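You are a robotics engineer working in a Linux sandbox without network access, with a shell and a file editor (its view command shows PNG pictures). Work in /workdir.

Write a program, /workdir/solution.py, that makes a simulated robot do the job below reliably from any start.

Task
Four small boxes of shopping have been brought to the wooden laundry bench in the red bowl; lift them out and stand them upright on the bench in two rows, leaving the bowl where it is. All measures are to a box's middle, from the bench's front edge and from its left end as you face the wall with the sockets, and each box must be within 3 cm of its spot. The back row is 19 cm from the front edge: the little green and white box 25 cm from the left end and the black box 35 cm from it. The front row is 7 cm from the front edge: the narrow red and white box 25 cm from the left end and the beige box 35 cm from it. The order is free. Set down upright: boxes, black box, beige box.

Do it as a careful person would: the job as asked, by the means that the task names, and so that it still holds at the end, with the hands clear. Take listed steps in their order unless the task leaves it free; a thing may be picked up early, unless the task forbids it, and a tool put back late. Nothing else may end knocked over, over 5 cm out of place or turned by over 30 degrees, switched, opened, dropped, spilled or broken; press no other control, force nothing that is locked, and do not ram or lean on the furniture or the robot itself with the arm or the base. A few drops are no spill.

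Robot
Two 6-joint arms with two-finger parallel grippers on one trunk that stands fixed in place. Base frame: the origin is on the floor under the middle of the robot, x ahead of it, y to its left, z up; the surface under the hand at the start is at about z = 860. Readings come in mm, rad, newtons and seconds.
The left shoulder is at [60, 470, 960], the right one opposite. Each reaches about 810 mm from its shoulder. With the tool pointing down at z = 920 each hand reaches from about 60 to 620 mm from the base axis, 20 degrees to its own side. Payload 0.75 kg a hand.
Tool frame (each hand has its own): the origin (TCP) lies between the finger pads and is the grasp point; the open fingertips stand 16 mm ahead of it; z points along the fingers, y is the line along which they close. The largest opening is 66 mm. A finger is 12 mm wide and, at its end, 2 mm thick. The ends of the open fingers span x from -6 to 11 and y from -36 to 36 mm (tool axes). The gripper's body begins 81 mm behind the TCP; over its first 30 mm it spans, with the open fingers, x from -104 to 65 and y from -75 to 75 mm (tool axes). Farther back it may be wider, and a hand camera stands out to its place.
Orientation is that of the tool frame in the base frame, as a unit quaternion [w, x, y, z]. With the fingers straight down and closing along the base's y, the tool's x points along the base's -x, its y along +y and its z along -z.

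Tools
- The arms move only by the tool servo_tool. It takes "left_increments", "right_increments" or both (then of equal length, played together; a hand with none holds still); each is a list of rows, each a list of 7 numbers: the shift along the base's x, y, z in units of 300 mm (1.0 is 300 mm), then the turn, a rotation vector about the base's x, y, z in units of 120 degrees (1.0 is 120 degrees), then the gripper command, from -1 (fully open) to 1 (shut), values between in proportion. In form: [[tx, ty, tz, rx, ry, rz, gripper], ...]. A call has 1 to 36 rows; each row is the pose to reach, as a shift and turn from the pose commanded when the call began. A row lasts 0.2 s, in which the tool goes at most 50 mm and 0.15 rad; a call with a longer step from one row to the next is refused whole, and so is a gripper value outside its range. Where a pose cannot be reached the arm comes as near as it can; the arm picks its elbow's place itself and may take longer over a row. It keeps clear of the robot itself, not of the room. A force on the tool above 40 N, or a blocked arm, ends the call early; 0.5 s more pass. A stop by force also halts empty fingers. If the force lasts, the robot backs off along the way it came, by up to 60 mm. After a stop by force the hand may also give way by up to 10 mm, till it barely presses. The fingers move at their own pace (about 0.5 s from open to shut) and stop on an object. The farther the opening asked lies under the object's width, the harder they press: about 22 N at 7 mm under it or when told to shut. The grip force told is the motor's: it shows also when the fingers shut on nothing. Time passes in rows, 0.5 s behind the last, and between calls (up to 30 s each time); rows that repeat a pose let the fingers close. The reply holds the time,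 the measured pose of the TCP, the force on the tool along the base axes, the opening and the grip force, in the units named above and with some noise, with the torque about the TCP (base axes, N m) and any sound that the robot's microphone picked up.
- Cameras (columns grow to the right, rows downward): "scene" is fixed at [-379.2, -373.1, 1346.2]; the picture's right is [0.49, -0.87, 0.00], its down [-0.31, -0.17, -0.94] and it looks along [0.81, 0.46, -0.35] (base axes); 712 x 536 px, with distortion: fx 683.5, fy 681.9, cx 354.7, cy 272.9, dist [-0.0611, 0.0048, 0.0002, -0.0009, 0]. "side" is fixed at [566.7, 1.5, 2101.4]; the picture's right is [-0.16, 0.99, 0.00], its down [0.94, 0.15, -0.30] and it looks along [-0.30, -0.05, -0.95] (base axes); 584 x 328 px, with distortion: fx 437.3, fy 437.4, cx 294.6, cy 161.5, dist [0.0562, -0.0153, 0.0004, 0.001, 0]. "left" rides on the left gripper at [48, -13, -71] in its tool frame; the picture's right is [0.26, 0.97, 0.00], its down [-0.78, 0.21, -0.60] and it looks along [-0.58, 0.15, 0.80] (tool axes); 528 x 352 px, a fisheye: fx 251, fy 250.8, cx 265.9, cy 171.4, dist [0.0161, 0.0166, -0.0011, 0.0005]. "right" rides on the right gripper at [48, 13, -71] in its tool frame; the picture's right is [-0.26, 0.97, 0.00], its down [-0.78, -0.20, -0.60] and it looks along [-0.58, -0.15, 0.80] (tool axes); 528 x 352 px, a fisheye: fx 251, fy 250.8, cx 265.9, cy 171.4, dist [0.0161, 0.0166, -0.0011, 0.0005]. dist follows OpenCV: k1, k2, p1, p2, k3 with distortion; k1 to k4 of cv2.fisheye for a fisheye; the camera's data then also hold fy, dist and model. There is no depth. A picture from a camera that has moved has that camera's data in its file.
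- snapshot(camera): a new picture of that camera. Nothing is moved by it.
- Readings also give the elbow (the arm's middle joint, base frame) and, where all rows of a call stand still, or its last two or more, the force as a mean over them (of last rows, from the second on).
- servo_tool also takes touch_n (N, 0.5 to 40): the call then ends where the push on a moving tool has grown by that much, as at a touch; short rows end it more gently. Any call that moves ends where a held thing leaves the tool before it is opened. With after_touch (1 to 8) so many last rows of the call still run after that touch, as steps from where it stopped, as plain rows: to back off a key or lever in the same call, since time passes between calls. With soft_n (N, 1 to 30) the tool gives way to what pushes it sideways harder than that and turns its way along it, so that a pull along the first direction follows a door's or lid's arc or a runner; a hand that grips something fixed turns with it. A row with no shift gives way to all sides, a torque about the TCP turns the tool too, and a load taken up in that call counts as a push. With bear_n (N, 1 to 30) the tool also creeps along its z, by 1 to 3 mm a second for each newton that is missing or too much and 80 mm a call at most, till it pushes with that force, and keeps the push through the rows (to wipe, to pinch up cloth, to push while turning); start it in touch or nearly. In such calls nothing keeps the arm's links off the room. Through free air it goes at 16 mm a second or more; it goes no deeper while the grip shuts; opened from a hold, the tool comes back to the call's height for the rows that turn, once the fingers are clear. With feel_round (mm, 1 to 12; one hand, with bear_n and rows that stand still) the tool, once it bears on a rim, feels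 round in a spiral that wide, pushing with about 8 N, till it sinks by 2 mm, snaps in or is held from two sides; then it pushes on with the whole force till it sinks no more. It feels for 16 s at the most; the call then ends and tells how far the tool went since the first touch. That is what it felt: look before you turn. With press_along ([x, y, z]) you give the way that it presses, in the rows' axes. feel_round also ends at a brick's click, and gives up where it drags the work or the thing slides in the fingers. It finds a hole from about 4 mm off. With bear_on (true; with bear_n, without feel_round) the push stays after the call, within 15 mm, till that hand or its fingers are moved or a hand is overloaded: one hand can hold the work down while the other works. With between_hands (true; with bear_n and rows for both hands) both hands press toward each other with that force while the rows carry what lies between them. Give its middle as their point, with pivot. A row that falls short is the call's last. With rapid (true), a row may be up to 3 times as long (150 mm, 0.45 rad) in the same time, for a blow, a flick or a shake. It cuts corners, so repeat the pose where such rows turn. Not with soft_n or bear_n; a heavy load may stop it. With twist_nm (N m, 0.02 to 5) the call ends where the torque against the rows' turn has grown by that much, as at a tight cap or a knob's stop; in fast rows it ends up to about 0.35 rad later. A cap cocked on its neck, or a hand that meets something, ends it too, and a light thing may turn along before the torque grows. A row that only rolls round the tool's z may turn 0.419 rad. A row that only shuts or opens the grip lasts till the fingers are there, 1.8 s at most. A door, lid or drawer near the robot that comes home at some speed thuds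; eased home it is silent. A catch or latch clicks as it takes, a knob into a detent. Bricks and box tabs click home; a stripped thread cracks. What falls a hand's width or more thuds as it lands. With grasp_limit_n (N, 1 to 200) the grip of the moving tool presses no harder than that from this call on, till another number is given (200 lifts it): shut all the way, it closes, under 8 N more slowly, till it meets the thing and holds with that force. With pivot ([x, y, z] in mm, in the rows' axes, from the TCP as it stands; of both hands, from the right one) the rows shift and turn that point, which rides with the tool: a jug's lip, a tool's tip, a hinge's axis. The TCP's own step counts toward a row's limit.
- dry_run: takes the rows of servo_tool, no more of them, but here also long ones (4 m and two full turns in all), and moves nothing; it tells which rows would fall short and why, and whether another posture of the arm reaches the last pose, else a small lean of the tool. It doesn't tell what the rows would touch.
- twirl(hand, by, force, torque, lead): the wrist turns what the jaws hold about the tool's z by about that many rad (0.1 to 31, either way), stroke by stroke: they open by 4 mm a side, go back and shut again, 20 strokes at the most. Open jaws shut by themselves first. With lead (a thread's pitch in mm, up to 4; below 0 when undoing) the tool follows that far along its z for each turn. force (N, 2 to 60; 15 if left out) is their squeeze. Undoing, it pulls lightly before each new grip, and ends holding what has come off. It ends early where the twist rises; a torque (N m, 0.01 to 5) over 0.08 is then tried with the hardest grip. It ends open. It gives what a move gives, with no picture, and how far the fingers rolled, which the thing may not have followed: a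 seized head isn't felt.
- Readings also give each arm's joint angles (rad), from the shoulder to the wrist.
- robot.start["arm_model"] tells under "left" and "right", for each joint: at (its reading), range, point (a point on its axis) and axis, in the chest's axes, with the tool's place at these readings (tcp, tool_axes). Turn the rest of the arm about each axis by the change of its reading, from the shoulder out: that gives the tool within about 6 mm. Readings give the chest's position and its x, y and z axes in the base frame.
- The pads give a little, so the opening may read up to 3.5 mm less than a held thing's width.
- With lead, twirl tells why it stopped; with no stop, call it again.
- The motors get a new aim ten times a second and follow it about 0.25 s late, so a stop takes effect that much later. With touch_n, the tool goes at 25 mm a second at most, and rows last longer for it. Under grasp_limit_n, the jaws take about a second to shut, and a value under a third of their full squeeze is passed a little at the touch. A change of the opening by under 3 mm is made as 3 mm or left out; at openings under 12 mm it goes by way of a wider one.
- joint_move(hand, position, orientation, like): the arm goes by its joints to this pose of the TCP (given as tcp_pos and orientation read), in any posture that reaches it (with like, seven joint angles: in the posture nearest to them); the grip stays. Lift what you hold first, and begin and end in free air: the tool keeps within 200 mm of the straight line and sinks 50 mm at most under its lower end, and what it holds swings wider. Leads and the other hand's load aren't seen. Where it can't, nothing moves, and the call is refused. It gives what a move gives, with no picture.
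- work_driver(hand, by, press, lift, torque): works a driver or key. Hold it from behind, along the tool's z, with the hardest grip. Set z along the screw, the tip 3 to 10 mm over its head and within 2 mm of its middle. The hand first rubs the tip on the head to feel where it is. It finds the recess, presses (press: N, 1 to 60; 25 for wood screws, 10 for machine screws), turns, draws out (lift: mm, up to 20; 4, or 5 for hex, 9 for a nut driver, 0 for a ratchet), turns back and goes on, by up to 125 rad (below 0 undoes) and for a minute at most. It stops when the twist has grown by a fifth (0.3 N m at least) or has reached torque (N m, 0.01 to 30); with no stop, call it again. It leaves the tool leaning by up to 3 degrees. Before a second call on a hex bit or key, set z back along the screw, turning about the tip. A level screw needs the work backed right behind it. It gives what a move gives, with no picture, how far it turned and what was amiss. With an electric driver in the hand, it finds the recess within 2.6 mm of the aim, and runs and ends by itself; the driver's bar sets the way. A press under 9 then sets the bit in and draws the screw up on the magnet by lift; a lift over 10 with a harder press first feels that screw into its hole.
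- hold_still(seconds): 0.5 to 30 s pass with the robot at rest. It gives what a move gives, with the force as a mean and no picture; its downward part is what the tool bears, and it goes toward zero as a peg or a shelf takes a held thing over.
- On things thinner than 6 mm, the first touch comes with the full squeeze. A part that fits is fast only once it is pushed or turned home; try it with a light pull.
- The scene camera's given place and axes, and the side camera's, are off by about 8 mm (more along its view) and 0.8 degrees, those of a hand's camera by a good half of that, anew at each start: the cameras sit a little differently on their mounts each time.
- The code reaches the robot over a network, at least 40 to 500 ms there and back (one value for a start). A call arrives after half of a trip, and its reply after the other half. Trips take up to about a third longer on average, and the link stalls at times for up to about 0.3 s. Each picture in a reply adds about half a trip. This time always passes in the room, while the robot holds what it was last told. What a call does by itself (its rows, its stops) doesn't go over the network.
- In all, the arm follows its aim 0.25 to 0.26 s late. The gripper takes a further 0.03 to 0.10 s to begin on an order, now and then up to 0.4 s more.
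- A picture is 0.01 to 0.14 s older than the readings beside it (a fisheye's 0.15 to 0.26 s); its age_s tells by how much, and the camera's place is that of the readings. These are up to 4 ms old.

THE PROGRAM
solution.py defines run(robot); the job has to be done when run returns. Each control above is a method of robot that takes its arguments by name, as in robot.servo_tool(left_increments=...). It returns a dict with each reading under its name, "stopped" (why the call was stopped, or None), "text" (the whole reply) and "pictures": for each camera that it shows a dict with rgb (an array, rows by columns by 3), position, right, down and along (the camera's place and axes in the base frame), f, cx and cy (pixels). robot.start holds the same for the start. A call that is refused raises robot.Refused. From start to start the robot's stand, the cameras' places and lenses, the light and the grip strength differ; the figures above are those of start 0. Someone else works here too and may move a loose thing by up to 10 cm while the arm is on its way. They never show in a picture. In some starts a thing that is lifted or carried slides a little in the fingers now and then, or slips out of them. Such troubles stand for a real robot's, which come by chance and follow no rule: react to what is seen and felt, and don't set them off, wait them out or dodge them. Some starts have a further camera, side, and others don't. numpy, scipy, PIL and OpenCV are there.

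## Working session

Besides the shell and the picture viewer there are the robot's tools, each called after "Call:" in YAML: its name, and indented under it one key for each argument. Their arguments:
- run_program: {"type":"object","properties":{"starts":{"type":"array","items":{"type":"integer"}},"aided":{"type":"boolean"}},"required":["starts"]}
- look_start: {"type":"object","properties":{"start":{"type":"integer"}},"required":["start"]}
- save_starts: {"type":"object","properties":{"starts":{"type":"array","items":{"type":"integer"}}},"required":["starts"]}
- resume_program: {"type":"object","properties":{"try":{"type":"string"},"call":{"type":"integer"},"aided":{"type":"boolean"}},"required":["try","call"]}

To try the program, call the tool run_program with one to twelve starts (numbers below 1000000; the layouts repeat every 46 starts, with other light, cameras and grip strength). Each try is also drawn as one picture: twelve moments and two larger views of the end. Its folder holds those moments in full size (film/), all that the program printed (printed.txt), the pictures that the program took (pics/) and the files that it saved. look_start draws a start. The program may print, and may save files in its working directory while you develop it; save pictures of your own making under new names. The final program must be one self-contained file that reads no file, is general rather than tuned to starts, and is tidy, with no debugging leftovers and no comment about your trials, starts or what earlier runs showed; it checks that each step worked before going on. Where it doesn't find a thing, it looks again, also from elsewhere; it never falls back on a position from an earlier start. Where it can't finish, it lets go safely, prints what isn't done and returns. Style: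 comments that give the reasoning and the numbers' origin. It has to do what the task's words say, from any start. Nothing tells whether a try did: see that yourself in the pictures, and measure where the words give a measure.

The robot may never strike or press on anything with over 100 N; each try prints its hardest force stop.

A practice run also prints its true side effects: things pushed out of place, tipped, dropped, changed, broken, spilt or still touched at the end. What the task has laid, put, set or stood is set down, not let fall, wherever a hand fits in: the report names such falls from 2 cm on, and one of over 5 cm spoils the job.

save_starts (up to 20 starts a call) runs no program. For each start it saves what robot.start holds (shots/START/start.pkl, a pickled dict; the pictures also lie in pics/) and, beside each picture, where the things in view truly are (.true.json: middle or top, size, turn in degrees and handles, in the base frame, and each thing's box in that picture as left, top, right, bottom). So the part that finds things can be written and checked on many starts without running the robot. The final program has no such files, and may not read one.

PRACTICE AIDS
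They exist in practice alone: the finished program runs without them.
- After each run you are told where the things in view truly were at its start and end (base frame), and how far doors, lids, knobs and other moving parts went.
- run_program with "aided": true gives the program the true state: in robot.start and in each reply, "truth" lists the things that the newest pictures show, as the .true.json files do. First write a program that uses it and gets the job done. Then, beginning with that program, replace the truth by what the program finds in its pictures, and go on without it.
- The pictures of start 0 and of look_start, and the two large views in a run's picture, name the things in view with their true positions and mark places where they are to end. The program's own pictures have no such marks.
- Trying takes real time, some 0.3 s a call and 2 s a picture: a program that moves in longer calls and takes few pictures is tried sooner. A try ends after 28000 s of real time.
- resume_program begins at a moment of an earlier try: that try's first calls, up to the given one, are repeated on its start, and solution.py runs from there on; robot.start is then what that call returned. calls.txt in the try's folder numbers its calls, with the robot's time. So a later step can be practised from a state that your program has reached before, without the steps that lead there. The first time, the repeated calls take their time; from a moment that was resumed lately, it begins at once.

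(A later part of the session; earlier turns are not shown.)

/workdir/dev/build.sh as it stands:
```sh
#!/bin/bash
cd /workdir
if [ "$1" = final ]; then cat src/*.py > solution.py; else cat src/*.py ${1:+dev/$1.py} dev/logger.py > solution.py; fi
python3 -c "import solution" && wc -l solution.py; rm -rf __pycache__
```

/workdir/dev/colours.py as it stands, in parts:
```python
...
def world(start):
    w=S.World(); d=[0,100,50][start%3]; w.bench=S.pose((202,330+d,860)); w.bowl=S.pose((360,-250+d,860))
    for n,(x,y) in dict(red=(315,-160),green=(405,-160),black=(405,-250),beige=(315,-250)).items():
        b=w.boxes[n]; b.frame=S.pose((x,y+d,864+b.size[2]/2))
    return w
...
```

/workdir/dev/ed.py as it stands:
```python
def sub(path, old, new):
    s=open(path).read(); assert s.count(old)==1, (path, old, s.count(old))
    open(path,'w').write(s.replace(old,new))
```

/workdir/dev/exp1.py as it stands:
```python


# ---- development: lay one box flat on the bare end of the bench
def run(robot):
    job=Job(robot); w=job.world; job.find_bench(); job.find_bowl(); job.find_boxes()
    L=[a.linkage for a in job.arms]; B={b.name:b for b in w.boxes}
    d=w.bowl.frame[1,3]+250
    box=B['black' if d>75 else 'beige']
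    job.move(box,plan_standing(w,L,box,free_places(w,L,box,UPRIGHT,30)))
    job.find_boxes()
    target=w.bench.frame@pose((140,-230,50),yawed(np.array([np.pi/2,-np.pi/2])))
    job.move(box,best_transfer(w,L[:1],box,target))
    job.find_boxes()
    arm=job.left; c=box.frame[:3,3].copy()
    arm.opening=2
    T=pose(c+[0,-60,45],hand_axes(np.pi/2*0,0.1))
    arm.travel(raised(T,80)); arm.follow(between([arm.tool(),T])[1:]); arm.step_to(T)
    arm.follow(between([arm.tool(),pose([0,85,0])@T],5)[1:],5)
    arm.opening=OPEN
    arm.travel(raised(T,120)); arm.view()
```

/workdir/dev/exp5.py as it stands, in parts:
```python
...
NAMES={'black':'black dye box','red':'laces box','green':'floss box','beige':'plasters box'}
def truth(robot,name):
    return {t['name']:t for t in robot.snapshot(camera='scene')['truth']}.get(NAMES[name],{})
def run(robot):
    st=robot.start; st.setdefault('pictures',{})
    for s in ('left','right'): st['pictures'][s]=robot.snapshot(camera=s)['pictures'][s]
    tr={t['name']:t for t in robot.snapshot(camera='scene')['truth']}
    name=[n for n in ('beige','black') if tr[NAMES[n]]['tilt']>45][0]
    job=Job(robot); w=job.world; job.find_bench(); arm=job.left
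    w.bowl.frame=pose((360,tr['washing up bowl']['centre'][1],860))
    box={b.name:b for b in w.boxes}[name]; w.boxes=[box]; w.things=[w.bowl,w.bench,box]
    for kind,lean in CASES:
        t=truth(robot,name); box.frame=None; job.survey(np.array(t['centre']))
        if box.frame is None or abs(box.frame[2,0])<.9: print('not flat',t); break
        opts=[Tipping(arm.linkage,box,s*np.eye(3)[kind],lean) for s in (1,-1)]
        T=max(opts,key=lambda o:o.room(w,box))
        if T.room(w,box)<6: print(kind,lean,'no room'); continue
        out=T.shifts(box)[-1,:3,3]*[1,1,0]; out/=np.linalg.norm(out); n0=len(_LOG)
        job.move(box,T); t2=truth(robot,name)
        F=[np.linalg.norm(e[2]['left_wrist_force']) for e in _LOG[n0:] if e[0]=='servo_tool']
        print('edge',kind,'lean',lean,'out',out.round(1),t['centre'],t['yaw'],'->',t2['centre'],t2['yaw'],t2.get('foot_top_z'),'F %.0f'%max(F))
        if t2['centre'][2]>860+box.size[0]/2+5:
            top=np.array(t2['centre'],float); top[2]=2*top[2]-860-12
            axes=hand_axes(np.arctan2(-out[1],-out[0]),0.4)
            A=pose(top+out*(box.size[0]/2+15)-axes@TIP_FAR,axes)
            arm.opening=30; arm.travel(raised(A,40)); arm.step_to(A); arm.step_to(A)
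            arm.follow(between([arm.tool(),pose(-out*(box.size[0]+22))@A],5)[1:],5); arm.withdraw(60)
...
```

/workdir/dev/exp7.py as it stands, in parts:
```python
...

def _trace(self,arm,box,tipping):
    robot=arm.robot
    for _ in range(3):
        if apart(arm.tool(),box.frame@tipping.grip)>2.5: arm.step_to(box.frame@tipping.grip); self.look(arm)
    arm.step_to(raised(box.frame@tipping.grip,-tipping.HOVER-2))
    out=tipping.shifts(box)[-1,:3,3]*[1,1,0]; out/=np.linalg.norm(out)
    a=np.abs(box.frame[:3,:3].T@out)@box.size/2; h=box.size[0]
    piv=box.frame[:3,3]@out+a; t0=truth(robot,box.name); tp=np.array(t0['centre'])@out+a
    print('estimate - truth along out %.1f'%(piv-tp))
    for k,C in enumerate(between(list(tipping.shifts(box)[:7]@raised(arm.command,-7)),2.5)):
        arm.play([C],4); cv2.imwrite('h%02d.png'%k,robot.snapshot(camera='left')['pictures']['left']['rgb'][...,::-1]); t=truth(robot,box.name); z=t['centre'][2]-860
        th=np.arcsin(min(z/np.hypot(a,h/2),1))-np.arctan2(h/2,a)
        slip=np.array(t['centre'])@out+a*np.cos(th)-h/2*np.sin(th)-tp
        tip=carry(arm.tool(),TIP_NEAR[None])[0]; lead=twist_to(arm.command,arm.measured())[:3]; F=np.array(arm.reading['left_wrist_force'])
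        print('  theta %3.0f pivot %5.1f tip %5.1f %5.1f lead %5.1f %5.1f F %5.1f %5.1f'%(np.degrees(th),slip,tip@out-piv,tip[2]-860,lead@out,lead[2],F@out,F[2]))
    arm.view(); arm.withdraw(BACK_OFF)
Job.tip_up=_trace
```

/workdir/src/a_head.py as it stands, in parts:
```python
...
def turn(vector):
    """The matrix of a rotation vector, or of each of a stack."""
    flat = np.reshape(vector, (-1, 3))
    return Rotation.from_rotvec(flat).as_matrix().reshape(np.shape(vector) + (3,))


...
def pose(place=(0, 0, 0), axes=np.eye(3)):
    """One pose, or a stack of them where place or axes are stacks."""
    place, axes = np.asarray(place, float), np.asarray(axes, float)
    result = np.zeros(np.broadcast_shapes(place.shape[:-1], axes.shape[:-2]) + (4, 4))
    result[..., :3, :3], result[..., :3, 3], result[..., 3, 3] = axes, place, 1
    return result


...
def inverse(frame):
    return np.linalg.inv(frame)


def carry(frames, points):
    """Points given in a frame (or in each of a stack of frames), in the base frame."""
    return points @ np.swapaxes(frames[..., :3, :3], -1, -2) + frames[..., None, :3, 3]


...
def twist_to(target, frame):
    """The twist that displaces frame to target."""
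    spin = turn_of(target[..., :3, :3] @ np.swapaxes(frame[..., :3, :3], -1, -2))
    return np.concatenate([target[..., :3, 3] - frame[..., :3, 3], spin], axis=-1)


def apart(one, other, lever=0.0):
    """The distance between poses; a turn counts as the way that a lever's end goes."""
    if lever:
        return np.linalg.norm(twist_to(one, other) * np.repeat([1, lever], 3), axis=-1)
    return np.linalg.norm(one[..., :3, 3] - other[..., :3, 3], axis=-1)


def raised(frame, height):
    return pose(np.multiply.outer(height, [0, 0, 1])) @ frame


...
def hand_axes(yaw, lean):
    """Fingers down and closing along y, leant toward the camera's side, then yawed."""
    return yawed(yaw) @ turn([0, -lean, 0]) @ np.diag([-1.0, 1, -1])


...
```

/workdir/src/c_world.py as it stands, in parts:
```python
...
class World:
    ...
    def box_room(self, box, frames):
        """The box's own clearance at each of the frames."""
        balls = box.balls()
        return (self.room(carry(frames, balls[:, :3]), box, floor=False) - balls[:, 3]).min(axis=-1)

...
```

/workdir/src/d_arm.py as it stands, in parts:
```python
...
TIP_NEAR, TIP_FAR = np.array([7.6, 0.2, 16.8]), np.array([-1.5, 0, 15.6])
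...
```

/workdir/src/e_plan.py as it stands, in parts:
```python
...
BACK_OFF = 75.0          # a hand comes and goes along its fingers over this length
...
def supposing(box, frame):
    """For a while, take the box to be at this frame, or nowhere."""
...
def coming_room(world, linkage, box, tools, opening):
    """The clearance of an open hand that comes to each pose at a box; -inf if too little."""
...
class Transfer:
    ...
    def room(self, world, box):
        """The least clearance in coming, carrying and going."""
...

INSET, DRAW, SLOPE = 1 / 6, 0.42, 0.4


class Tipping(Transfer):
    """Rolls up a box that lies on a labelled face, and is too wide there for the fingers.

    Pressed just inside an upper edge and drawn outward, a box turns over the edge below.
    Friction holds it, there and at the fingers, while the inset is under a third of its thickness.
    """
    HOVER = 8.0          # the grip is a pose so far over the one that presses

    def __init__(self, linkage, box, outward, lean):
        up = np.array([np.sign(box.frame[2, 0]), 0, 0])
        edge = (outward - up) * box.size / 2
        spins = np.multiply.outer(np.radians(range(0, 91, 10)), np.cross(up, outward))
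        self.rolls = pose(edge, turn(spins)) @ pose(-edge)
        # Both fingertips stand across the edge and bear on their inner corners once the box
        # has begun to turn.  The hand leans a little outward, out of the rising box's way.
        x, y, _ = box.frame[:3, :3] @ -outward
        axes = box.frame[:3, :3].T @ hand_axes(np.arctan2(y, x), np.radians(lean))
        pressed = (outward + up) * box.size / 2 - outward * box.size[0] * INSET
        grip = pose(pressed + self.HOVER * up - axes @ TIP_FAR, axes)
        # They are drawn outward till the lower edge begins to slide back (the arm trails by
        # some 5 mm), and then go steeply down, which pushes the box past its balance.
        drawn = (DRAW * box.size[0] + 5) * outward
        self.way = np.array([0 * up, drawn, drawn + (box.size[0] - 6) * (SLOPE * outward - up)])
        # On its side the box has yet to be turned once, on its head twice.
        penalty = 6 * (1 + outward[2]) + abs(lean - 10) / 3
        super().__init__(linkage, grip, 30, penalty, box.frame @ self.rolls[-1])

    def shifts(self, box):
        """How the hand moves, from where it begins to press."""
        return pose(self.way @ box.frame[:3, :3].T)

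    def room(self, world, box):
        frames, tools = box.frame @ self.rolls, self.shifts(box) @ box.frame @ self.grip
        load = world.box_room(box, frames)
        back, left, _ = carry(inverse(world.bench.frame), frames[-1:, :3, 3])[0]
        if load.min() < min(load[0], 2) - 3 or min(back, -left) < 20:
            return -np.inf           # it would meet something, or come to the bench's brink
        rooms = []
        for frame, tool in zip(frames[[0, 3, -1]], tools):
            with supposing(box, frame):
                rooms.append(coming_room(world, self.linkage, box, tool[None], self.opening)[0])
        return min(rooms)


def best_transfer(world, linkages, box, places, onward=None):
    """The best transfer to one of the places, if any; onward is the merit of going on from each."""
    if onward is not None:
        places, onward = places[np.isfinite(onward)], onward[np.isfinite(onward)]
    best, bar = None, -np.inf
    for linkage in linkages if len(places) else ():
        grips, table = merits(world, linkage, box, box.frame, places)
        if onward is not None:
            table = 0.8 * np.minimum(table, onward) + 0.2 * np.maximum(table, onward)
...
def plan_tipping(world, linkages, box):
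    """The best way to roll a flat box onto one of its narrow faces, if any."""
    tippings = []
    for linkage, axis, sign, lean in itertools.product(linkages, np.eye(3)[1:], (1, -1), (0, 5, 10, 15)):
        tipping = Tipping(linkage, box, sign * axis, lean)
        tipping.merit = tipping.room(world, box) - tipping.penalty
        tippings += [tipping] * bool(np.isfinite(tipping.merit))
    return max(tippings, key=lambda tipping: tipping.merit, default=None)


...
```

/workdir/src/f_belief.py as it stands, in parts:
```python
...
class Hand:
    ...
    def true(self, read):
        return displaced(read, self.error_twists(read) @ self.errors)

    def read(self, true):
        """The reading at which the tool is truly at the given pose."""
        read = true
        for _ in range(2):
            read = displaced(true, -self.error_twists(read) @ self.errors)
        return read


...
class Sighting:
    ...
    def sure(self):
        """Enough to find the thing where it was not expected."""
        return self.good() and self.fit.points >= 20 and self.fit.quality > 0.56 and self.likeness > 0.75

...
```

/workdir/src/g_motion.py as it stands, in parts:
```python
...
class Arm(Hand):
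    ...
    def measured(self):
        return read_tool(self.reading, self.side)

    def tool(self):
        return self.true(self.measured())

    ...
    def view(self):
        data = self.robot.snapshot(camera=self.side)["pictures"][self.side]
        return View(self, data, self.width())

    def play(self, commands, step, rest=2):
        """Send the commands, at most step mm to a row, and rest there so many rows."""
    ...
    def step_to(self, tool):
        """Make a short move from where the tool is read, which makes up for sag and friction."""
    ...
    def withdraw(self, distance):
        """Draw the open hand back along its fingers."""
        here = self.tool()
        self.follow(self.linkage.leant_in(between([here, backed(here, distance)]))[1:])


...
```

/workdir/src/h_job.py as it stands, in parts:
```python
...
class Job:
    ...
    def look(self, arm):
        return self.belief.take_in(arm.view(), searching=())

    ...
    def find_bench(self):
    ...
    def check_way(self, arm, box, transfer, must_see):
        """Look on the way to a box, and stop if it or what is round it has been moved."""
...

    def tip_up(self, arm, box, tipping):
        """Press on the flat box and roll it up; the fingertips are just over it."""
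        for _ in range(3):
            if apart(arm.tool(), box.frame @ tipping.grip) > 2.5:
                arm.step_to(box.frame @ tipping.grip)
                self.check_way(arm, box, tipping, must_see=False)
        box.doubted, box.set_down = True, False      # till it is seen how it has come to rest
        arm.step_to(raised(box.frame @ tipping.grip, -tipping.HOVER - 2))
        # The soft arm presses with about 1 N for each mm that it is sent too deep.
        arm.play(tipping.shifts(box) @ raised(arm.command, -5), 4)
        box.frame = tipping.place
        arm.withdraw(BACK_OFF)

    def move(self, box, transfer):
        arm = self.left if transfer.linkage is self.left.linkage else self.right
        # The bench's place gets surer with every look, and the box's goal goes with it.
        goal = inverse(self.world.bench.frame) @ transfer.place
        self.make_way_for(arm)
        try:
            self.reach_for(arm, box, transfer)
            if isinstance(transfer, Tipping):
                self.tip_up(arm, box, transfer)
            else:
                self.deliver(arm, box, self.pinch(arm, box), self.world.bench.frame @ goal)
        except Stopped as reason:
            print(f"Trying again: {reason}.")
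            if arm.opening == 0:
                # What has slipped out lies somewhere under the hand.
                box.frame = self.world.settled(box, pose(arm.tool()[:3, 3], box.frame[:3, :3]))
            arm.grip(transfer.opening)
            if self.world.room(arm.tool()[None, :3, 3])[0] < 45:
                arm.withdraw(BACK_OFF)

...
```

```bash
cd /workdir; python3 - <<'EOF'
s=open('dev/exp5.py').read()
s=s[:s.index('CASES=[')]+"CASES=[(1,10),(1,15),(2,15),(1,15),(2,10)]\n"
s+='''
def _trace(self,arm,box,tipping):
    robot=arm.robot
    for _ in range(3):
        if apart(arm.tool(),box.frame@tipping.grip)>2: arm.step_to(box.frame@tipping.grip); self.look(arm)
    arm.step_to(raised(box.frame@tipping.grip,-tipping.HOVER-1))
    out=tipping.shifts(box)[-1,:3,3]*[1,1,0]; out/=np.linalg.norm(out)
    a=np.abs(box.frame[:3,:3].T@out)@box.size/2; h=box.size[0]
    piv=box.frame[:3,3]@out+a; t0=truth(robot,box.name); tp=np.array(t0['centre'])@out+a
    o=[]
    def step(d):
        arm.play([pose(d)@arm.command],4,rest=0); t=truth(robot,box.name); z=t['centre'][2]-t0['centre'][2]+h/2
        th=np.arcsin(min(z/np.hypot(a,h/2),1))-np.arctan2(h/2,a)
        slip=np.array(t['centre'])@out+a*np.cos(th)-h/2*np.sin(th)-tp
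        tip=carry(arm.tool(),TIP_FAR[None])[0]; lead=twist_to(arm.command,arm.measured())[:3]
        o.append('%.0f|%.0f|%.0f,%.0f|%.0f,%.0f'%(np.degrees(th),slip,tip@out-piv,tip[2]-860,lead@out,lead[2]))
        return tip[2]
    z0=step([0,0,-3]); step(4*out)
    for _ in range(14):
        if step(2*out)<z0-3: break
    o.append('DOWN')
    for _ in range(4): step([0,0,-3.5])
    print(' '.join(o))
    arm.withdraw(BACK_OFF)
Job.tip_up=_trace
'''
open('dev/exp8.py','w').write(s)
EOF
dev/build.sh exp8
```

```text
1775 solution.py
```

Call:
resume_program:
  try: "013_start51"
  call: 73
  aided: true

```text
start 51: the program ran to its end; ended at 604 s after 279 calls; force stops 0; side effects: plasters box tipped; picture: runs/022_start51/film.png
truly, at the start (base frame, mm): laces box middle [315.0, -110.0, 924.0], turned -90.0 degrees; laundry bench top [441.0, -520.0, 860.0], turned -90.0 degrees; floss box middle [405.0, -110.0, 899.0], turned -90.0 degrees; black dye box middle [405.0, -200.0, 914.0], turned -90.0 degrees; plasters box middle [315.0, -200.0, 914.0], turned -90.0 degrees; washing up bowl middle [360.0, -200.0, 935.0], turned 0.0 degrees; mouth guard middle [530.0, -170.0, 865.0], turned -90.0 degrees; comb middle [520.0, 20.0, 862.0], turned -90.0 degrees; folded glasses middle [570.0, 240.0, 881.0], turned -90.0 degrees; wristwatch middle [620.0, 70.0, 865.0], turned -90.0 degrees; laundry bench left top drawer middle [399.0, 75.0, 659.0], slid to 0.0 (shut 0.0, open 390.0); rechargeable battery middle [580.0, -430.0, 885.0], turned -90.0 degrees
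truly, at the end (base frame, mm): laces box middle [315.0, -110.0, 924.0], turned -90.0 degrees; laundry bench top [441.0, -520.0, 860.0], turned -90.0 degrees; floss box middle [405.0, -110.0, 899.0], turned -90.0 degrees; black dye box middle [405.0, -200.0, 914.0], turned -90.0 degrees; plasters box middle [368.0, 196.0, 875.0], turned 0.0 degrees; folded glasses middle [570.0, 240.0, 881.0], turned -90.0 degrees; washing up bowl middle [360.0, -200.0, 935.0], turned 0.0 degrees; sponge middle [642.0, 321.0, 876.0]; comb middle [520.0, 20.0, 862.0], turned -90.0 degrees; rechargeable battery middle [565.0, -390.0, 885.0], turned -90.0 degrees; wristwatch middle [620.0, 70.0, 865.0], turned -90.0 degrees; rechargeable battery middle [580.0, -430.0, 885.0], turned -90.0 degrees; rechargeable battery middle [580.0, -350.0, 885.0], turned -90.0 degrees; laundry bench left top drawer middle [399.0, 75.0, 659.0], slid to 0.0 (shut 0.0, open 390.0); handkerchief middle [554.0, -565.0, 861.0], its own corners [[469.0, -476.0, 862.0], [465.0, -639.0, 862.0], [629.0, -649.0, 861.0], [634.0, -484.0, 862.0]], 100% lying open; ultrasonic cleaner start button middle [712.0, 150.0, 915.0], slid to -0.0 (shut 0.0, open 3.0)
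truly, parts that move: laundry bench left top drawer slides from 0 (shut) to 390 (open) mm: 0 at the start, 0 to 0 on the way, 0 at the end; ultrasonic cleaner start button slides from 0 (shut) to 3 (open) mm: -0 at the start, -0 to -0 on the way, -0 at the end; electric toothbrush head turns from 0 (shut) to 360 (open) degrees: -0 at the start, -0 to -0 on the way, -0 at the end; bathroom door handle turns from 0 (shut) to 40 (open) degrees: -0 at the start, -0 to -0 on the way, -0 at the end; ultrasonic cleaner lid turns from 0 (shut) to 100 (open) degrees: -0 at the start, -0 to -0 on the way, -0 at the end
-0|0|-5,33|-1,-8 -0|1|-5,33|3,-8 2|1|-5,33|4,-8 8|0|-1,33|2,-7 12|0|1,32|3,-7 14|1|2,32|3,-7 18|1|4,33|3,-7 22|1|6,33|3,-7 26|2|10,32|2,-6 37|1|14,31|-1,-5 40|1|16,30|-1,-4 DOWN -0|-6|17,28|-1,-6 -0|-6|17,25|-1,-6 -0|-6|17,22|-1,-7 -0|-6|17,18|-1,-6
edge 1 lean 10 out [-1.  0. -0.] [341.0, 211.0, 875.0] 0.0 -> [347.0, 211.0, 875.0] 0.0 [860.0, 890.0] F 17
-2|-1|-7,32|-1,-13 0|-1|-7,33|4,-13 0|-1|-7,33|5,-13 5|-1|-4,33|5,-13 10|-1|-2,33|4,-13 16|-1|1,32|3,-12 18|-1|2,32|5,-12 22|-1|5,32|3,-12 26|-1|7,31|4,-12 34|-1|11,30|1,-10 53|-8|14,27|-0,-8 DOWN 0|-9|16,23|-1,-6 0|-9|16,19|-1,-6 0|-9|16,15|-1,-6 0|-9|16,11|-1,-6
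edge 1 lean 15 out [-1.  0. -0.] [347.0, 211.0, 875.0] 0.0 -> [356.0, 211.0, 875.0] -1.0 [860.0, 890.0] F 24
0|0|-6,32|1,-12 0|-1|-7,32|5,-12 0|-1|-7,33|7,-12 5|-0|-5,33|7,-12 12|-1|-1,32|5,-12 17|-2|1,31|5,-11 18|-1|2,31|6,-11 23|-2|4,31|6,-11 28|-2|7,31|5,-10 39|-1|12,30|3,-9 50|-4|15,28|1,-8 DOWN 1|-4|16,23|1,-6 1|-4|16,20|0,-6 1|-4|16,17|1,-6 1|-4|15,13|1,-7
edge 2 lean 15 out [ 0.  1. -0.] [356.0, 211.0, 875.0] -1.0 -> [357.0, 206.0, 875.0] -1.0 [860.0, 890.0] F 21
0|-1|-6,33|-2,-13 0|-1|-7,33|3,-13 0|-1|-7,33|4,-13 3|-1|-4,33|4,-13 7|-1|-3,33|4,-13 14|-1|1,32|3,-12 16|-0|2,32|4,-12 18|-0|3,32|4,-12 26|-1|7,32|3,-11 31|-1|10,31|2,-11 48|-5|13,30|0,-9 DOWN 0|-10|17,25|-3,-8 0|-10|16,20|-2,-7 0|-10|16,16|-2,-6 0|-10|16,13|-2,-7
edge 1 lean 15 out [-1.  0. -0.] [357.0, 206.0, 875.0] -1.0 -> [368.0, 206.0, 875.0] -1.0 [860.0, 890.0] F 21
-0|0|-6,32|1,-12 -0|0|-6,32|5,-12 -0|0|-6,32|7,-12 3|-0|-4,32|7,-12 9|-0|-1,32|5,-11 11|0|-0,32|7,-11 12|-0|1,32|8,-11 16|1|3,31|7,-11 21|0|6,31|6,-11 28|-0|9,31|5,-10 41|-1|14,29|3,-9 45|-0|17,28|1,-7 DOWN -0|-9|18,23|1,-6 -0|-9|17,20|1,-7 -0|-9|18,17|1,-7 -0|-9|17,13|1,-6
edge 2 lean 10 out [ 0.  1. -0.] [368.0, 206.0, 875.0] -1.0 -> [368.0, 196.0, 875.0] 0.0 [860.0, 890.0] F 22
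```

```bash
cd /workdir; python3 - <<'EOF'
s=open('dev/exp5.py').read()
s=s[:s.index('CASES=[')]
s=s.replace("for kind,lean in CASES:","global INSET,PAR\n    for kind,lean,e,PAR in CASES:\n        INSET=e/box.size[0]")
s=s.replace("T=max(opts,key=lambda o:o.room(w,box))","mid=carry(w.bench.frame,np.array([[130.,-200,0]]))[0]\n        T=max(opts,key=lambda o:(o.room(w,box)>=6)*1000+np.linalg.norm(o.place[:2,3]-mid[:2]))")
s=s.replace("print('edge',kind,'lean',lean,'out',out.round(1),t['centre'],t['yaw'],'->',t2['centre'],t2['yaw'],t2.get('foot_top_z'),'F %.0f'%max(F))","print('  =>',kind,lean,e,PAR,out[:2].round(),t['centre'][:2],'UP' if t2['centre'][2]>860+box.size[0]/2+5 else 'flat','F %.0f'%max(F))")
s+='''
def _trace(self,arm,box,tipping):
    robot=arm.robot; pre,mode=PAR
    for _ in range(3):
        if apart(arm.tool(),box.frame@tipping.grip)>2: arm.step_to(box.frame@tipping.grip); self.look(arm)
    arm.step_to(raised(box.frame@tipping.grip,-tipping.HOVER-1))
    out=tipping.shifts(box)[-1,:3,3]*[1,1,0]; out/=np.linalg.norm(out); axis=np.cross([0,0,1.],out)
    a=np.abs(box.frame[:3,:3].T@out)@box.size/2; h=box.size[0]
    piv=box.frame[:3,3]@out+a; t0=truth(robot,box.name); tp=np.array(t0['centre'])@out+a
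    o=[]
    def step(d,spin=0,size=4,tell=True):
        c=carry(arm.command,TIP_FAR[None])[0]
        arm.play([pose(d)@pose(c,turn(axis*np.radians(spin)))@pose(-c)@arm.command],size,rest=0)
        tip=carry(arm.tool(),TIP_FAR[None])[0]; lead=twist_to(arm.command,arm.measured())[:3]
        if tell:
            t=truth(robot,box.name); z=t['centre'][2]-t0['centre'][2]+h/2
            th=np.arcsin(min(z/np.hypot(a,h/2),1))-np.arctan2(h/2,a)
            slip=np.array(t['centre'])@out+a*np.cos(th)-h/2*np.sin(th)-tp
            o.append('%.0f|%.0f|%.0f,%.0f|%.0f,%.0f'%(np.degrees(th),slip,tip@out-piv,tip[2]-860,lead@out,lead[2]))
        return tip
    p0=step([0,0,-pre],tell=False); step(10*out,tell=False)
    for _ in range(14):
        p=step(2*out,2.5*(mode=='spin'))
        if p[2]<p0[2]-3 or (mode=='stab' and (p-p0)@out>0.5*h): break
    o=o[-3:]+['DOWN']
    if mode=='stab': step(np.array([0,0,-(h-10)])+0.2*h*out,size=50)
    else:
        for _ in range(3): step([0,0,-3.5],3*(mode=='spin'))
    print(' '.join(o))
    arm.withdraw(BACK_OFF)
Job.tip_up=_trace
CASES=[(1,10,2,(3,'')),(1,15,5,(11,'')),(1,10,5,(3,'spin')),(1,15,5,(3,'stab')),(1,10,2,(9,'')),(1,15,3,(4,'stab')),(1,10,4,(7,'spin')),(2,15,5,(3,'stab'))]
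'''
open('dev/exp9.py','w').write(s)
EOF
dev/build.sh exp9
```

```text
1784 solution.py
```

Call:
resume_program:
  try: "013_start51"
  call: 73
  aided: true

```text
start 51: the program ran to its end; ended at 875 s after 359 calls; force stops 0; side effects: plasters box tipped; picture: runs/023_start51/film.png
truly, at the start (base frame, mm): laces box middle [315.0, -110.0, 924.0], turned -90.0 degrees; laundry bench top [441.0, -520.0, 860.0], turned -90.0 degrees; floss box middle [405.0, -110.0, 899.0], turned -90.0 degrees; black dye box middle [405.0, -200.0, 914.0], turned -90.0 degrees; plasters box middle [315.0, -200.0, 914.0], turned -90.0 degrees; washing up bowl middle [360.0, -200.0, 935.0], turned 0.0 degrees; mouth guard middle [530.0, -170.0, 865.0], turned -90.0 degrees; comb middle [520.0, 20.0, 862.0], turned -90.0 degrees; folded glasses middle [570.0, 240.0, 881.0], turned -90.0 degrees; wristwatch middle [620.0, 70.0, 865.0], turned -90.0 degrees; laundry bench left top drawer middle [399.0, 75.0, 659.0], slid to 0.0 (shut 0.0, open 390.0); rechargeable battery middle [580.0, -430.0, 885.0], turned -90.0 degrees
truly, at the end (base frame, mm): laces box middle [315.0, -110.0, 924.0], turned -90.0 degrees; laundry bench top [441.0, -520.0, 860.0], turned -90.0 degrees; floss box middle [405.0, -110.0, 899.0], turned -90.0 degrees; black dye box middle [405.0, -200.0, 914.0], turned -90.0 degrees; plasters box middle [326.0, 189.0, 874.0], turned -4.0 degrees; folded glasses middle [570.0, 240.0, 881.0], turned -90.0 degrees; washing up bowl middle [360.0, -200.0, 935.0], turned 0.0 degrees; sponge middle [642.0, 321.0, 876.0]; rechargeable battery middle [565.0, -390.0, 885.0], turned -90.0 degrees; comb middle [520.0, 20.0, 862.0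], turned -90.0 degrees; rechargeable battery middle [580.0, -430.0, 885.0], turned -90.0 degrees; rechargeable battery middle [580.0, -350.0, 885.0], turned -90.0 degrees; laundry bench left top drawer middle [399.0, 75.0, 659.0], slid to 0.0 (shut 0.0, open 390.0); handkerchief middle [554.0, -565.0, 861.0], its own corners [[469.0, -476.0, 862.0], [465.0, -639.0, 862.0], [629.0, -649.0, 861.0], [634.0, -484.0, 862.0]], 100% lying open; wristwatch middle [620.0, 70.0, 865.0], turned -90.0 degrees; ultrasonic cleaner start button middle [712.0, 150.0, 915.0], slid to -0.0 (shut 0.0, open 3.0)
truly, parts that move: laundry bench left top drawer slides from 0 (shut) to 390 (open) mm: 0 at the start, 0 to 0 on the way, 0 at the end; ultrasonic cleaner start button slides from 0 (shut) to 3 (open) mm: -0 at the start, -0 to -0 on the way, -0 at the end; electric toothbrush head turns from 0 (shut) to 360 (open) degrees: -0 at the start, -0 to -0 on the way, -0 at the end; bathroom door handle turns from 0 (shut) to 40 (open) degrees: -0 at the start, -0 to -0 on the way, -0 at the end; ultrasonic cleaner lid turns from 0 (shut) to 100 (open) degrees: -0 at the start, -0 to -0 on the way, -0 at the end
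26|1|13,30|0,-8 31|0|15,29|-0,-7 34|-0|16,28|1,-7 DOWN 37|-0|17,28|-0,-9 53|-11|16,21|1,-6 0|-13|16,17|1,-5
  => 1 10 2 (3, '') [ 1. -0.] [341.0, 211.0] flat F 19
24|-2|1,31|9,-19 29|-3|5,31|7,-19 48|7|15,20|-0,-8 DOWN 48|6|16,14|-1,-6 44|8|16,11|-1,-6 44|8|16,9|-2,-7
  => 1 15 5 (11, '') [-1.  0.] [328.0, 212.0] UP F 35
31|-1|12,31|2,-5 37|-1|14,30|2,-5 37|0|15,29|2,-4 DOWN 44|-2|17,28|1,-6 63|-11|15,20|2,-1 0|-14|15,16|2,-1
  => 1 10 5 (3, 'spin') [ 1. -0.] [353.0, 210.0] flat F 30
24|-0|7,32|1,-10 26|-0|9,31|1,-9 31|-1|11,31|1,-9 DOWN 48|8|17,10|1,-7
  => 1 15 5 (3, 'stab') [ 1. -0.] [339.0, 210.0] UP F 22
20|-3|4,31|6,-17 31|-4|9,30|3,-16 0|-14|16,21|-1,-7 DOWN 0|-14|16,17|-1,-6 0|-14|15,14|-1,-7 0|-14|16,11|-1,-7
  => 1 10 2 (9, '') [-1.  0.] [320.0, 211.0] flat F 31
24|-1|11,31|1,-8 29|-1|14,30|1,-7 34|-2|15,29|2,-7 DOWN 48|9|19,7|3,-4
  => 1 15 3 (4, 'stab') [ 1. -0.] [334.0, 209.0] UP F 22
37|-3|10,30|1,-12 40|-4|11,30|2,-11 -0|-9|15,26|-0,-7 DOWN -0|-9|13,24|0,-7 -0|-9|14,20|-0,-7 -0|-9|14,18|-1,-7
  => 1 10 4 (7, 'spin') [-1.  0.] [318.0, 210.0] flat F 30
24|-0|5,32|6,-7 28|-1|8,32|5,-6 33|-0|11,31|4,-6 DOWN 73|-11|18,14|2,-9
  => 2 15 5 (3, 'stab') [0. 1.] [327.0, 204.0] flat F 13
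```

```bash
cd /workdir; export OMP_NUM_THREADS=1; python3 - <<'EOF'
import sys,glob,json; sys.path.insert(0,'dev')
from ed import sub
P='src/e_plan.py'
s=open(P).read()
a=s.index('INSET, DRAW, SLOPE'); b=s.index('def best_transfer')
s=s[:a]+'''class Tipping(Transfer):
    """Rolls up a box that lies on a labelled face, and is too wide there for the fingers.

    Pressed just inside an upper edge and drawn outward, a box turns over the edge below.
    Friction holds it so for the first 30 degrees; a brisk push down then flips it past its balance.
    """
    HOVER = 8.0          # the grip is a pose so far over the one that presses

    def __init__(self, linkage, box, outward, lean):
        up, thickness = np.array([np.sign(box.frame[2, 0]), 0, 0]), box.size[0]
        edge = (outward - up) * box.size / 2
        self.rolls = pose(edge, turn(np.outer(np.radians([0, 30, 60, 90]), np.cross(up, outward))))
        self.rolls = self.rolls @ pose(-edge)
        # Both fingertips stand across the edge, and bear on their inner corners once the box
        # has begun to turn.  The hand leans a little outward, out of the rising box's way.
        x, y, _ = box.frame[:3, :3] @ -outward
        axes = box.frame[:3, :3].T @ hand_axes(np.arctan2(y, x), np.radians(lean))
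        pressed = (outward + up) * box.size / 2 - outward * thickness / 7
        grip = pose(pressed + self.HOVER * up - axes @ TIP_FAR, axes)
        # The hand's two moves, in the box's frame.
        self.draw, self.push = outward * thickness / 2, outward * thickness / 5 - up * (thickness - 8)
        # On its head a box has yet to be turned twice, and the flip onto an end is the less sure.
        penalty = 3 * abs(outward[2]) + 6 * max(outward[2], 0) + abs(lean - 15) / 2
        super().__init__(linkage, grip, 30, penalty, box.frame @ self.rolls[-1])

    def room(self, world, box):
        frames = box.frame @ self.rolls
        load = world.box_room(box, frames)
        back, left, _ = carry(inverse(world.bench.frame), frames[-1:, :3, 3])[0]
        if load.min() < min(load[0], 2) - 3 or min(back, -left) < 20:
            return -np.inf           # it would meet something, or come to the bench's brink
        tools = box.frame @ pose([np.zeros(3), self.draw, self.draw + self.push]) @ self.grip
        rooms = []
        for frame, tool in zip(frames[[0, 1, 3]], tools):
            with supposing(box, frame):
                rooms.append(coming_room(world, self.linkage, box, tool[None], self.opening)[0])
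        return min(rooms)


'''+s[b:]
open(P,'w').write(s)
sub(P,'(0, 5, 10, 15)','(5, 10, 15)')
J='src/h_job.py'
s=open(J).read()
a=s.index('    def tip_up'); b=s.index('    def move(self')
s=s[:a]+'''    def tip_up(self, arm, box, tipping):
        """Press on the flat box and roll it up; the fingertips are just over it."""
        for _ in range(3):
            if apart(arm.tool(), box.frame @ tipping.grip) > 2:
                arm.step_to(box.frame @ tipping.grip)
                self.check_way(arm, box, tipping, must_see=False)
        box.doubted, box.set_down = True, False      # till it is seen how it has come to rest
        draw, push = np.array([tipping.draw, tipping.push]) @ box.frame[:3, :3].T
        # The soft arm presses with about 1 N for each mm that it is sent too deep.
        arm.step_to(raised(box.frame @ tipping.grip, -tipping.HOVER - 1))
        arm.play([raised(arm.command, -4)], 4)
        # Friction makes the hand trail, so it is drawn on bit by bit till it has come far enough.
        start = arm.tool()
        for _ in range(16):
            if twist_to(arm.tool(), start)[:3] @ draw < 0.95 * draw @ draw:
                arm.play([pose(draw / 7) @ arm.command], 4, rest=0)
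        arm.play([pose(push) @ arm.command], 25)
        box.frame = tipping.place
        arm.withdraw(BACK_OFF)

'''+s[b:]
open(J,'w').write(s)
s=open('dev/exp5.py').read()
s=s[:s.index('CASES=[')]
s=s.replace("T=max(opts,key=lambda o:o.room(w,box))","mid=carry(w.bench.frame,np.array([[130.,-200,0]]))[0]\n        T=max(opts,key=lambda o:(o.room(w,box)>=6)*1000+np.linalg.norm(o.place[:2,3]-mid[:2]))")
s=s.replace("out=T.shifts(box)[-1,:3,3]*[1,1,0]","out=box.frame[:3,:3]@T.draw*[1,1,0]")
s=s.replace("print('edge',kind,'lean',lean,'out',out.round(1),t['centre'],t['yaw'],'->',t2['centre'],t2['yaw'],t2.get('foot_top_z'),'F %.0f'%max(F))","print(name,kind,lean,out[:2].round(),t['centre'][:2],t2['centre'],'UP' if t2['centre'][2]>860+box.size[0]/2+5 else 'flat','F %.0f'%max(F))")
s+="CASES=[(1,15),(2,15),(1,10),(1,5),(2,10),(1,15),(2,15),(1,10),(2,15),(1,15)]\n"
open('dev/exp5.py','w').write(s)
for f in sorted(glob.glob('shots/*/pics/*scene*.true.json'))[:12]:
    t=json.load(open(f)); t=t if isinstance(t,list) else t.get('things',t)
    print(f.split('/')[1],[x['centre'][1] for x in t if 'bowl' in x['name']],end=' ')
EOF
dev/build.sh exp5
```

```text
0 [-250.0] 1 [-150.0] 10 [-150.0] 11 [-200.0] 12 [-250.0] 13 [-150.0] 14 [-200.0] 15 [-250.0] 16 [-150.0] 17 [-200.0] 18 [-250.0] 19 [-150.0] 1750 solution.py
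```

Call:
resume_program:
  try: "013_start49"
  call: 73
  aided: true

```text
start 49: the program ran to its end; ended at 362 s after 87 calls; force stops 0; side effects: plasters box tipped; picture: runs/024_start49/film.png
truly, at the start (base frame, mm): laces box middle [315.0, -160.0, 924.0], turned -90.0 degrees; laundry bench top [441.0, -570.0, 860.0], turned -90.0 degrees; floss box middle [405.0, -160.0, 899.0], turned -90.0 degrees; black dye box middle [405.0, -250.0, 914.0], turned -90.0 degrees; plasters box middle [315.0, -250.0, 914.0], turned -90.0 degrees; washing up bowl middle [360.0, -250.0, 935.0], turned 0.0 degrees; comb middle [520.0, -30.0, 862.0], turned -90.0 degrees; folded glasses middle [570.0, 190.0, 881.0], turned -90.0 degrees; rechargeable battery middle [580.0, -480.0, 885.0], turned -90.0 degrees; toothbrush middle [620.0, -242.0, 869.0], turned -180.0 degrees; wristwatch middle [620.0, 20.0, 865.0], turned -90.0 degrees; laundry bench left top drawer middle [399.0, 25.0, 659.0], slid to 0.0 (shut 0.0, open 390.0); ultraviolet steriliser start button middle [707.0, -240.0, 900.0], slid to -0.0 (shut 0.0, open 3.0); ultrasonic cleaner start button middle [712.0, 100.0, 915.0], slid to -0.0 (shut 0.0, open 3.0)
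truly, at the end (base frame, mm): 
truly, parts that move: laundry bench left top drawer slides from 0 (shut) to 390 (open) mm: 0 at the start, 0 to 0 on the way, 0 at the end; ultraviolet steriliser start button slides from 0 (shut) to 3 (open) mm: -0 at the start, -0 to -0 on the way, -0 at the end; ultrasonic cleaner start button slides from 0 (shut) to 3 (open) mm: -0 at the start, -0 to -0 on the way, -0 at the end; bathroom door handle turns from 0 (shut) to 40 (open) degrees: -0 at the start, -0 to -0 on the way, -0 at the end; bathroom door turns from 0 (shut) to 100 (open) degrees: 92 at the start, 92 to 92 on the way, 92 at the end; ultrasonic cleaner lid turns from 0 (shut) to 100 (open) degrees: -0 at the start, -0 to -0 on the way, -0 at the end; electric toothbrush head turns from 0 (shut) to 360 (open) degrees: -0 at the start, -0 to -0 on the way, -0 at the end
beige 1 15 [1. 0.] [347.0, 165.0] [385.0, 167.0, 895.0] UP F 25
Traceback (most recent call last):
  File "solution.py", line 1748, in run
    try: _run(_Rec(robot))
         ~~~~^^^^^^^^^^^^^
  File "solution.py", line 1695, in run
    print(name,kind,lean,out[:2].round(),t['centre'][:2],t2['centre'],'UP' if t2['centre'][2]>860+box.size[0]/2+5 else 'flat','F %.0f'%max(F))
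                                                         ~~^^^^^^^^^^
KeyError: 'centre'
```

```bash
cd /workdir; python3 - <<'EOF'
s=open('dev/exp5.py').read()
s=s.replace("""    return {t['name']:t for t in robot.snapshot(camera='scene')['truth']}.get(NAMES[name],{})""","""    for c in ('left','scene','right'):
        if t:={t['name']:t for t in robot.snapshot(camera=c)['truth']}.get(NAMES[name]): _LAST[0]=t; return t
    print('(unseen)'); return _LAST[0]
_LAST=[None]""")
open('dev/exp5.py','w').write(s)
e1=open('dev/exp1.py').read()
open('dev/exp10.py','w').write(e1.replace('def run(robot):','def _lay(robot):').replace("arm.view()\n","arm.view(); return job\n")+s.replace("""    st=robot.start; st.setdefault('pictures',{})
    for s in ('left','right'): st['pictures'][s]=robot.snapshot(camera=s)['pictures'][s]
    tr={t['name']:t for t in robot.snapshot(camera='scene')['truth']}
    name=[n for n in ('beige','black') if tr[NAMES[n]]['tilt']>45][0]
    job=Job(robot); w=job.world; job.find_bench(); arm=job.left
    w.bowl.frame=pose((360,tr['washing up bowl']['centre'][1],860))
""","""    job=_lay(robot); w=job.world; arm=job.left; name='black' if w.bowl.frame[1,3]>-175 else 'beige'
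"""))
EOF
dev/build.sh exp10
```

```text
1768 solution.py
```

Call:
run_program:
  starts: [19,14]
  aided: true

```text
start 19: the program ran to its end; ended at 245 s after 121 calls; force stops 0; side effects: black dye box tipped; picture: runs/025_start19/film.png
truly, at the start (base frame, mm): laces box middle [315.0, -60.0, 924.0], turned -90.0 degrees; floss box middle [405.0, -60.0, 899.0], turned -90.0 degrees; black dye box middle [405.0, -150.0, 914.0], turned -90.0 degrees; plasters box middle [315.0, -150.0, 914.0], turned -90.0 degrees; washing up bowl middle [360.0, -150.0, 935.0], turned 0.0 degrees; comb middle [520.0, 70.0, 862.0], turned -90.0 degrees; folded glasses middle [570.0, 290.0, 881.0], turned -90.0 degrees; wristwatch middle [620.0, 120.0, 865.0], turned -90.0 degrees; ultrasonic cleaner start button middle [712.0, 200.0, 915.0], slid to -0.0 (shut 0.0, open 3.0); sponge middle [642.0, 371.0, 876.0]; rechargeable battery middle [580.0, -300.0, 885.0], turned -90.0 degrees; toothbrush middle [620.0, -142.0, 869.0], turned -180.0 degrees; rechargeable battery middle [565.0, -340.0, 885.0], turned -90.0 degrees
truly, at the end (base frame, mm): laces box middle [315.0, -60.0, 924.0], turned -90.0 degrees; laundry bench top [441.0, -470.0, 860.0], turned -90.0 degrees; floss box middle [405.0, -60.0, 899.0], turned -90.0 degrees; black dye box middle [313.0, 283.0, 895.0], turned 74.0 degrees; plasters box middle [315.0, -150.0, 914.0], turned -90.0 degrees; folded glasses middle [570.0, 290.0, 881.0], turned -90.0 degrees; washing up bowl middle [360.0, -150.0, 935.0], turned 0.0 degrees; rechargeable battery middle [565.0, -340.0, 885.0], turned -90.0 degrees; rechargeable battery middle [580.0, -380.0, 885.0], turned -90.0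 degrees; handkerchief middle [554.0, -515.0, 861.0], its own corners [[469.0, -426.0, 862.0], [465.0, -589.0, 862.0], [629.0, -599.0, 861.0], [634.0, -434.0, 862.0]], 100% lying open; rechargeable battery middle [580.0, -300.0, 885.0], turned -90.0 degrees; sponge middle [642.0, 371.0, 876.0]; electric toothbrush head middle [676.0, -575.0, 1065.0], turned to -0.0 degrees (shut 0.0, open 360.0); comb middle [520.0, 70.0, 862.0], turned -90.0 degrees; wristwatch middle [620.0, 120.0, 865.0], turned -90.0 degrees; electric toothbrush middle [685.0, -575.0, 965.0], turned -90.0 degrees
truly, parts that move: ultrasonic cleaner start button slides from 0 (shut) to 3 (open) mm: -0 at the start, -0 to -0 on the way, -0 at the end; bathroom door handle turns from 0 (shut) to 40 (open) degrees: -0 at the start, -0 to -0 on the way, -0 at the end; bathroom door turns from 0 (shut) to 100 (open) degrees: 92 at the start, 92 to 92 on the way, 92 at the end; ultraviolet steriliser start button slides from 0 (shut) to 3 (open) mm: -0 at the start, -0 to -0 on the way, -0 at the end; battery charger contact lid turns from 0 (shut) to 160 (open) degrees: -0 at the start, -0 to -0 on the way, -0 at the end; ultrasonic cleaner lid turns from 0 (shut) to 100 (open) degrees: -0 at the start, -0 to -0 on the way, -0 at the end; laundry bench left top drawer slides from 0 (shut) to 390 (open) mm: 0 at the start, 0 to 0 on the way, 0 at the end; electric toothbrush head turns from 0 (shut) to 360 (open) degrees: -0 at the start, -0 to -0 on the way, -0 at the end
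black 1 15 [ 1. -0.] [343.0, 281.0] [376.0, 280.0, 895.0] UP F 22
not flat {'name': 'black dye box', 'centre': [313.0, 283.0, 895.0], 'size': [70.0, 50.0, 100.0], 'yaw': 74.0, 'tilt': 90, 'foot_top_z': [860.0, 930.0]}

start 14: the program ran to its end; ended at 907 s after 447 calls; force stops 0; side effects: plasters box tipped; picture: runs/025_start14/film.png
truly, at the start (base frame, mm): laces box middle [315.0, -110.0, 924.0], turned -90.0 degrees; laundry bench top [441.0, -520.0, 860.0], turned -90.0 degrees; floss box middle [405.0, -110.0, 899.0], turned -90.0 degrees; black dye box middle [405.0, -200.0, 914.0], turned -90.0 degrees; plasters box middle [315.0, -200.0, 914.0], turned -90.0 degrees; washing up bowl middle [360.0, -200.0, 935.0], turned 0.0 degrees; mouth guard middle [530.0, -170.0, 865.0], turned -90.0 degrees; comb middle [520.0, 20.0, 862.0], turned -90.0 degrees; toothbrush middle [620.0, -192.0, 869.0], turned -180.0 degrees; rechargeable battery middle [580.0, -350.0, 885.0], turned -90.0 degrees; folded glasses middle [570.0, 240.0, 881.0], turned -90.0 degrees; rechargeable battery middle [565.0, -390.0, 885.0], turned -90.0 degrees; rechargeable battery middle [580.0, -430.0, 885.0], turned -90.0 degrees; wristwatch middle [620.0, 70.0, 865.0], turned -90.0 degrees; ultraviolet steriliser start button middle [707.0, -190.0, 900.0], slid to -0.0 (shut 0.0, open 3.0)
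truly, at the end (base frame, mm): laces box middle [315.0, -110.0, 924.0], turned -90.0 degrees; laundry bench top [441.0, -520.0, 860.0], turned -90.0 degrees; floss box middle [405.0, -110.0, 899.0], turned -90.0 degrees; black dye box middle [405.0, -200.0, 914.0], turned -90.0 degrees; plasters box middle [335.0, 174.0, 875.0], turned -8.0 degrees; washing up bowl middle [360.0, -200.0, 935.0], turned 0.0 degrees; folded glasses middle [570.0, 240.0, 881.0], turned -90.0 degrees; comb middle [520.0, 20.0, 862.0], turned -90.0 degrees; rechargeable battery middle [565.0, -390.0, 885.0], turned -90.0 degrees; rechargeable battery middle [580.0, -430.0, 885.0], turned -90.0 degrees; rechargeable battery middle [580.0, -350.0, 885.0], turned -90.0 degrees; laundry bench left top drawer middle [399.0, 75.0, 659.0], slid to 0.0 (shut 0.0, open 390.0); handkerchief middle [554.0, -565.0, 861.0], its own corners [[469.0, -476.0, 862.0], [465.0, -639.0, 862.0], [629.0, -649.0, 861.0], [634.0, -484.0, 862.0]], 100% lying open; wristwatch middle [620.0, 70.0, 865.0], turned -90.0 degrees; sponge middle [642.0, 321.0, 876.0]; electric toothbrush head middle [676.0, -625.0, 1065.0], turned to -0.0 degrees (shut 0.0, open 360.0)
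truly, parts that move: ultraviolet steriliser start button slides from 0 (shut) to 3 (open) mm: -0 at the start, -0 to -0 on the way, -0 at the end; laundry bench left top drawer slides from 0 (shut) to 390 (open) mm: 0 at the start, 0 to 0 on the way, 0 at the end; bathroom door handle turns from 0 (shut) to 40 (open) degrees: -0 at the start, -0 to -0 on the way, -0 at the end; bathroom door turns from 0 (shut) to 100 (open) degrees: 92 at the start, 92 to 92 on the way, 92 at the end; door latch bolt slides from 0 (shut) to 9 (open) mm: -0 at the start, -0 to -0 on the way, -0 at the end; ultrasonic cleaner start button slides from 0 (shut) to 3 (open) mm: -0 at the start, -0 to -0 on the way, -0 at the end; ultrasonic cleaner lid turns from 0 (shut) to 100 (open) degrees: -0 at the start, -0 to -0 on the way, -0 at the end; electric toothbrush head turns from 0 (shut) to 360 (open) degrees: -0 at the start, -0 to -0 on the way, -0 at the end
beige 1 15 [ 1. -0.] [342.0, 214.0] [375.0, 213.0, 895.0] UP F 21
beige 2 15 [0. 1.] [322.0, 215.0] [326.0, 197.0, 875.0] flat F 24
beige 1 10 [-1.  0.] [326.0, 197.0] [339.0, 196.0, 875.0] flat F 23
beige 1 5 [ 1. -0.] [339.0, 196.0] [370.0, 195.0, 895.0] UP F 21
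beige 2 10 [0. 1.] [319.0, 198.0] [323.0, 248.0, 910.0] UP F 23
beige 1 15 [-1.  0.] [317.0, 181.0] [282.0, 183.0, 895.0] UP F 22
beige 2 15 [-0. -1.] [334.0, 177.0] [328.0, 130.0, 910.0] UP F 22
beige 1 10 [ 1. -0.] [335.0, 195.0] [369.0, 191.0, 895.0] UP F 22
beige 2 15 [0. 1.] [318.0, 198.0] [327.0, 244.0, 910.0] UP F 23
beige 1 15 [-1.  0.] [317.0, 176.0] [283.0, 181.0, 895.0] UP F 22
```

```bash
cd /workdir; cp -r src src_old6; dev/build.sh dropper2
```

```text
1737 solution.py
```

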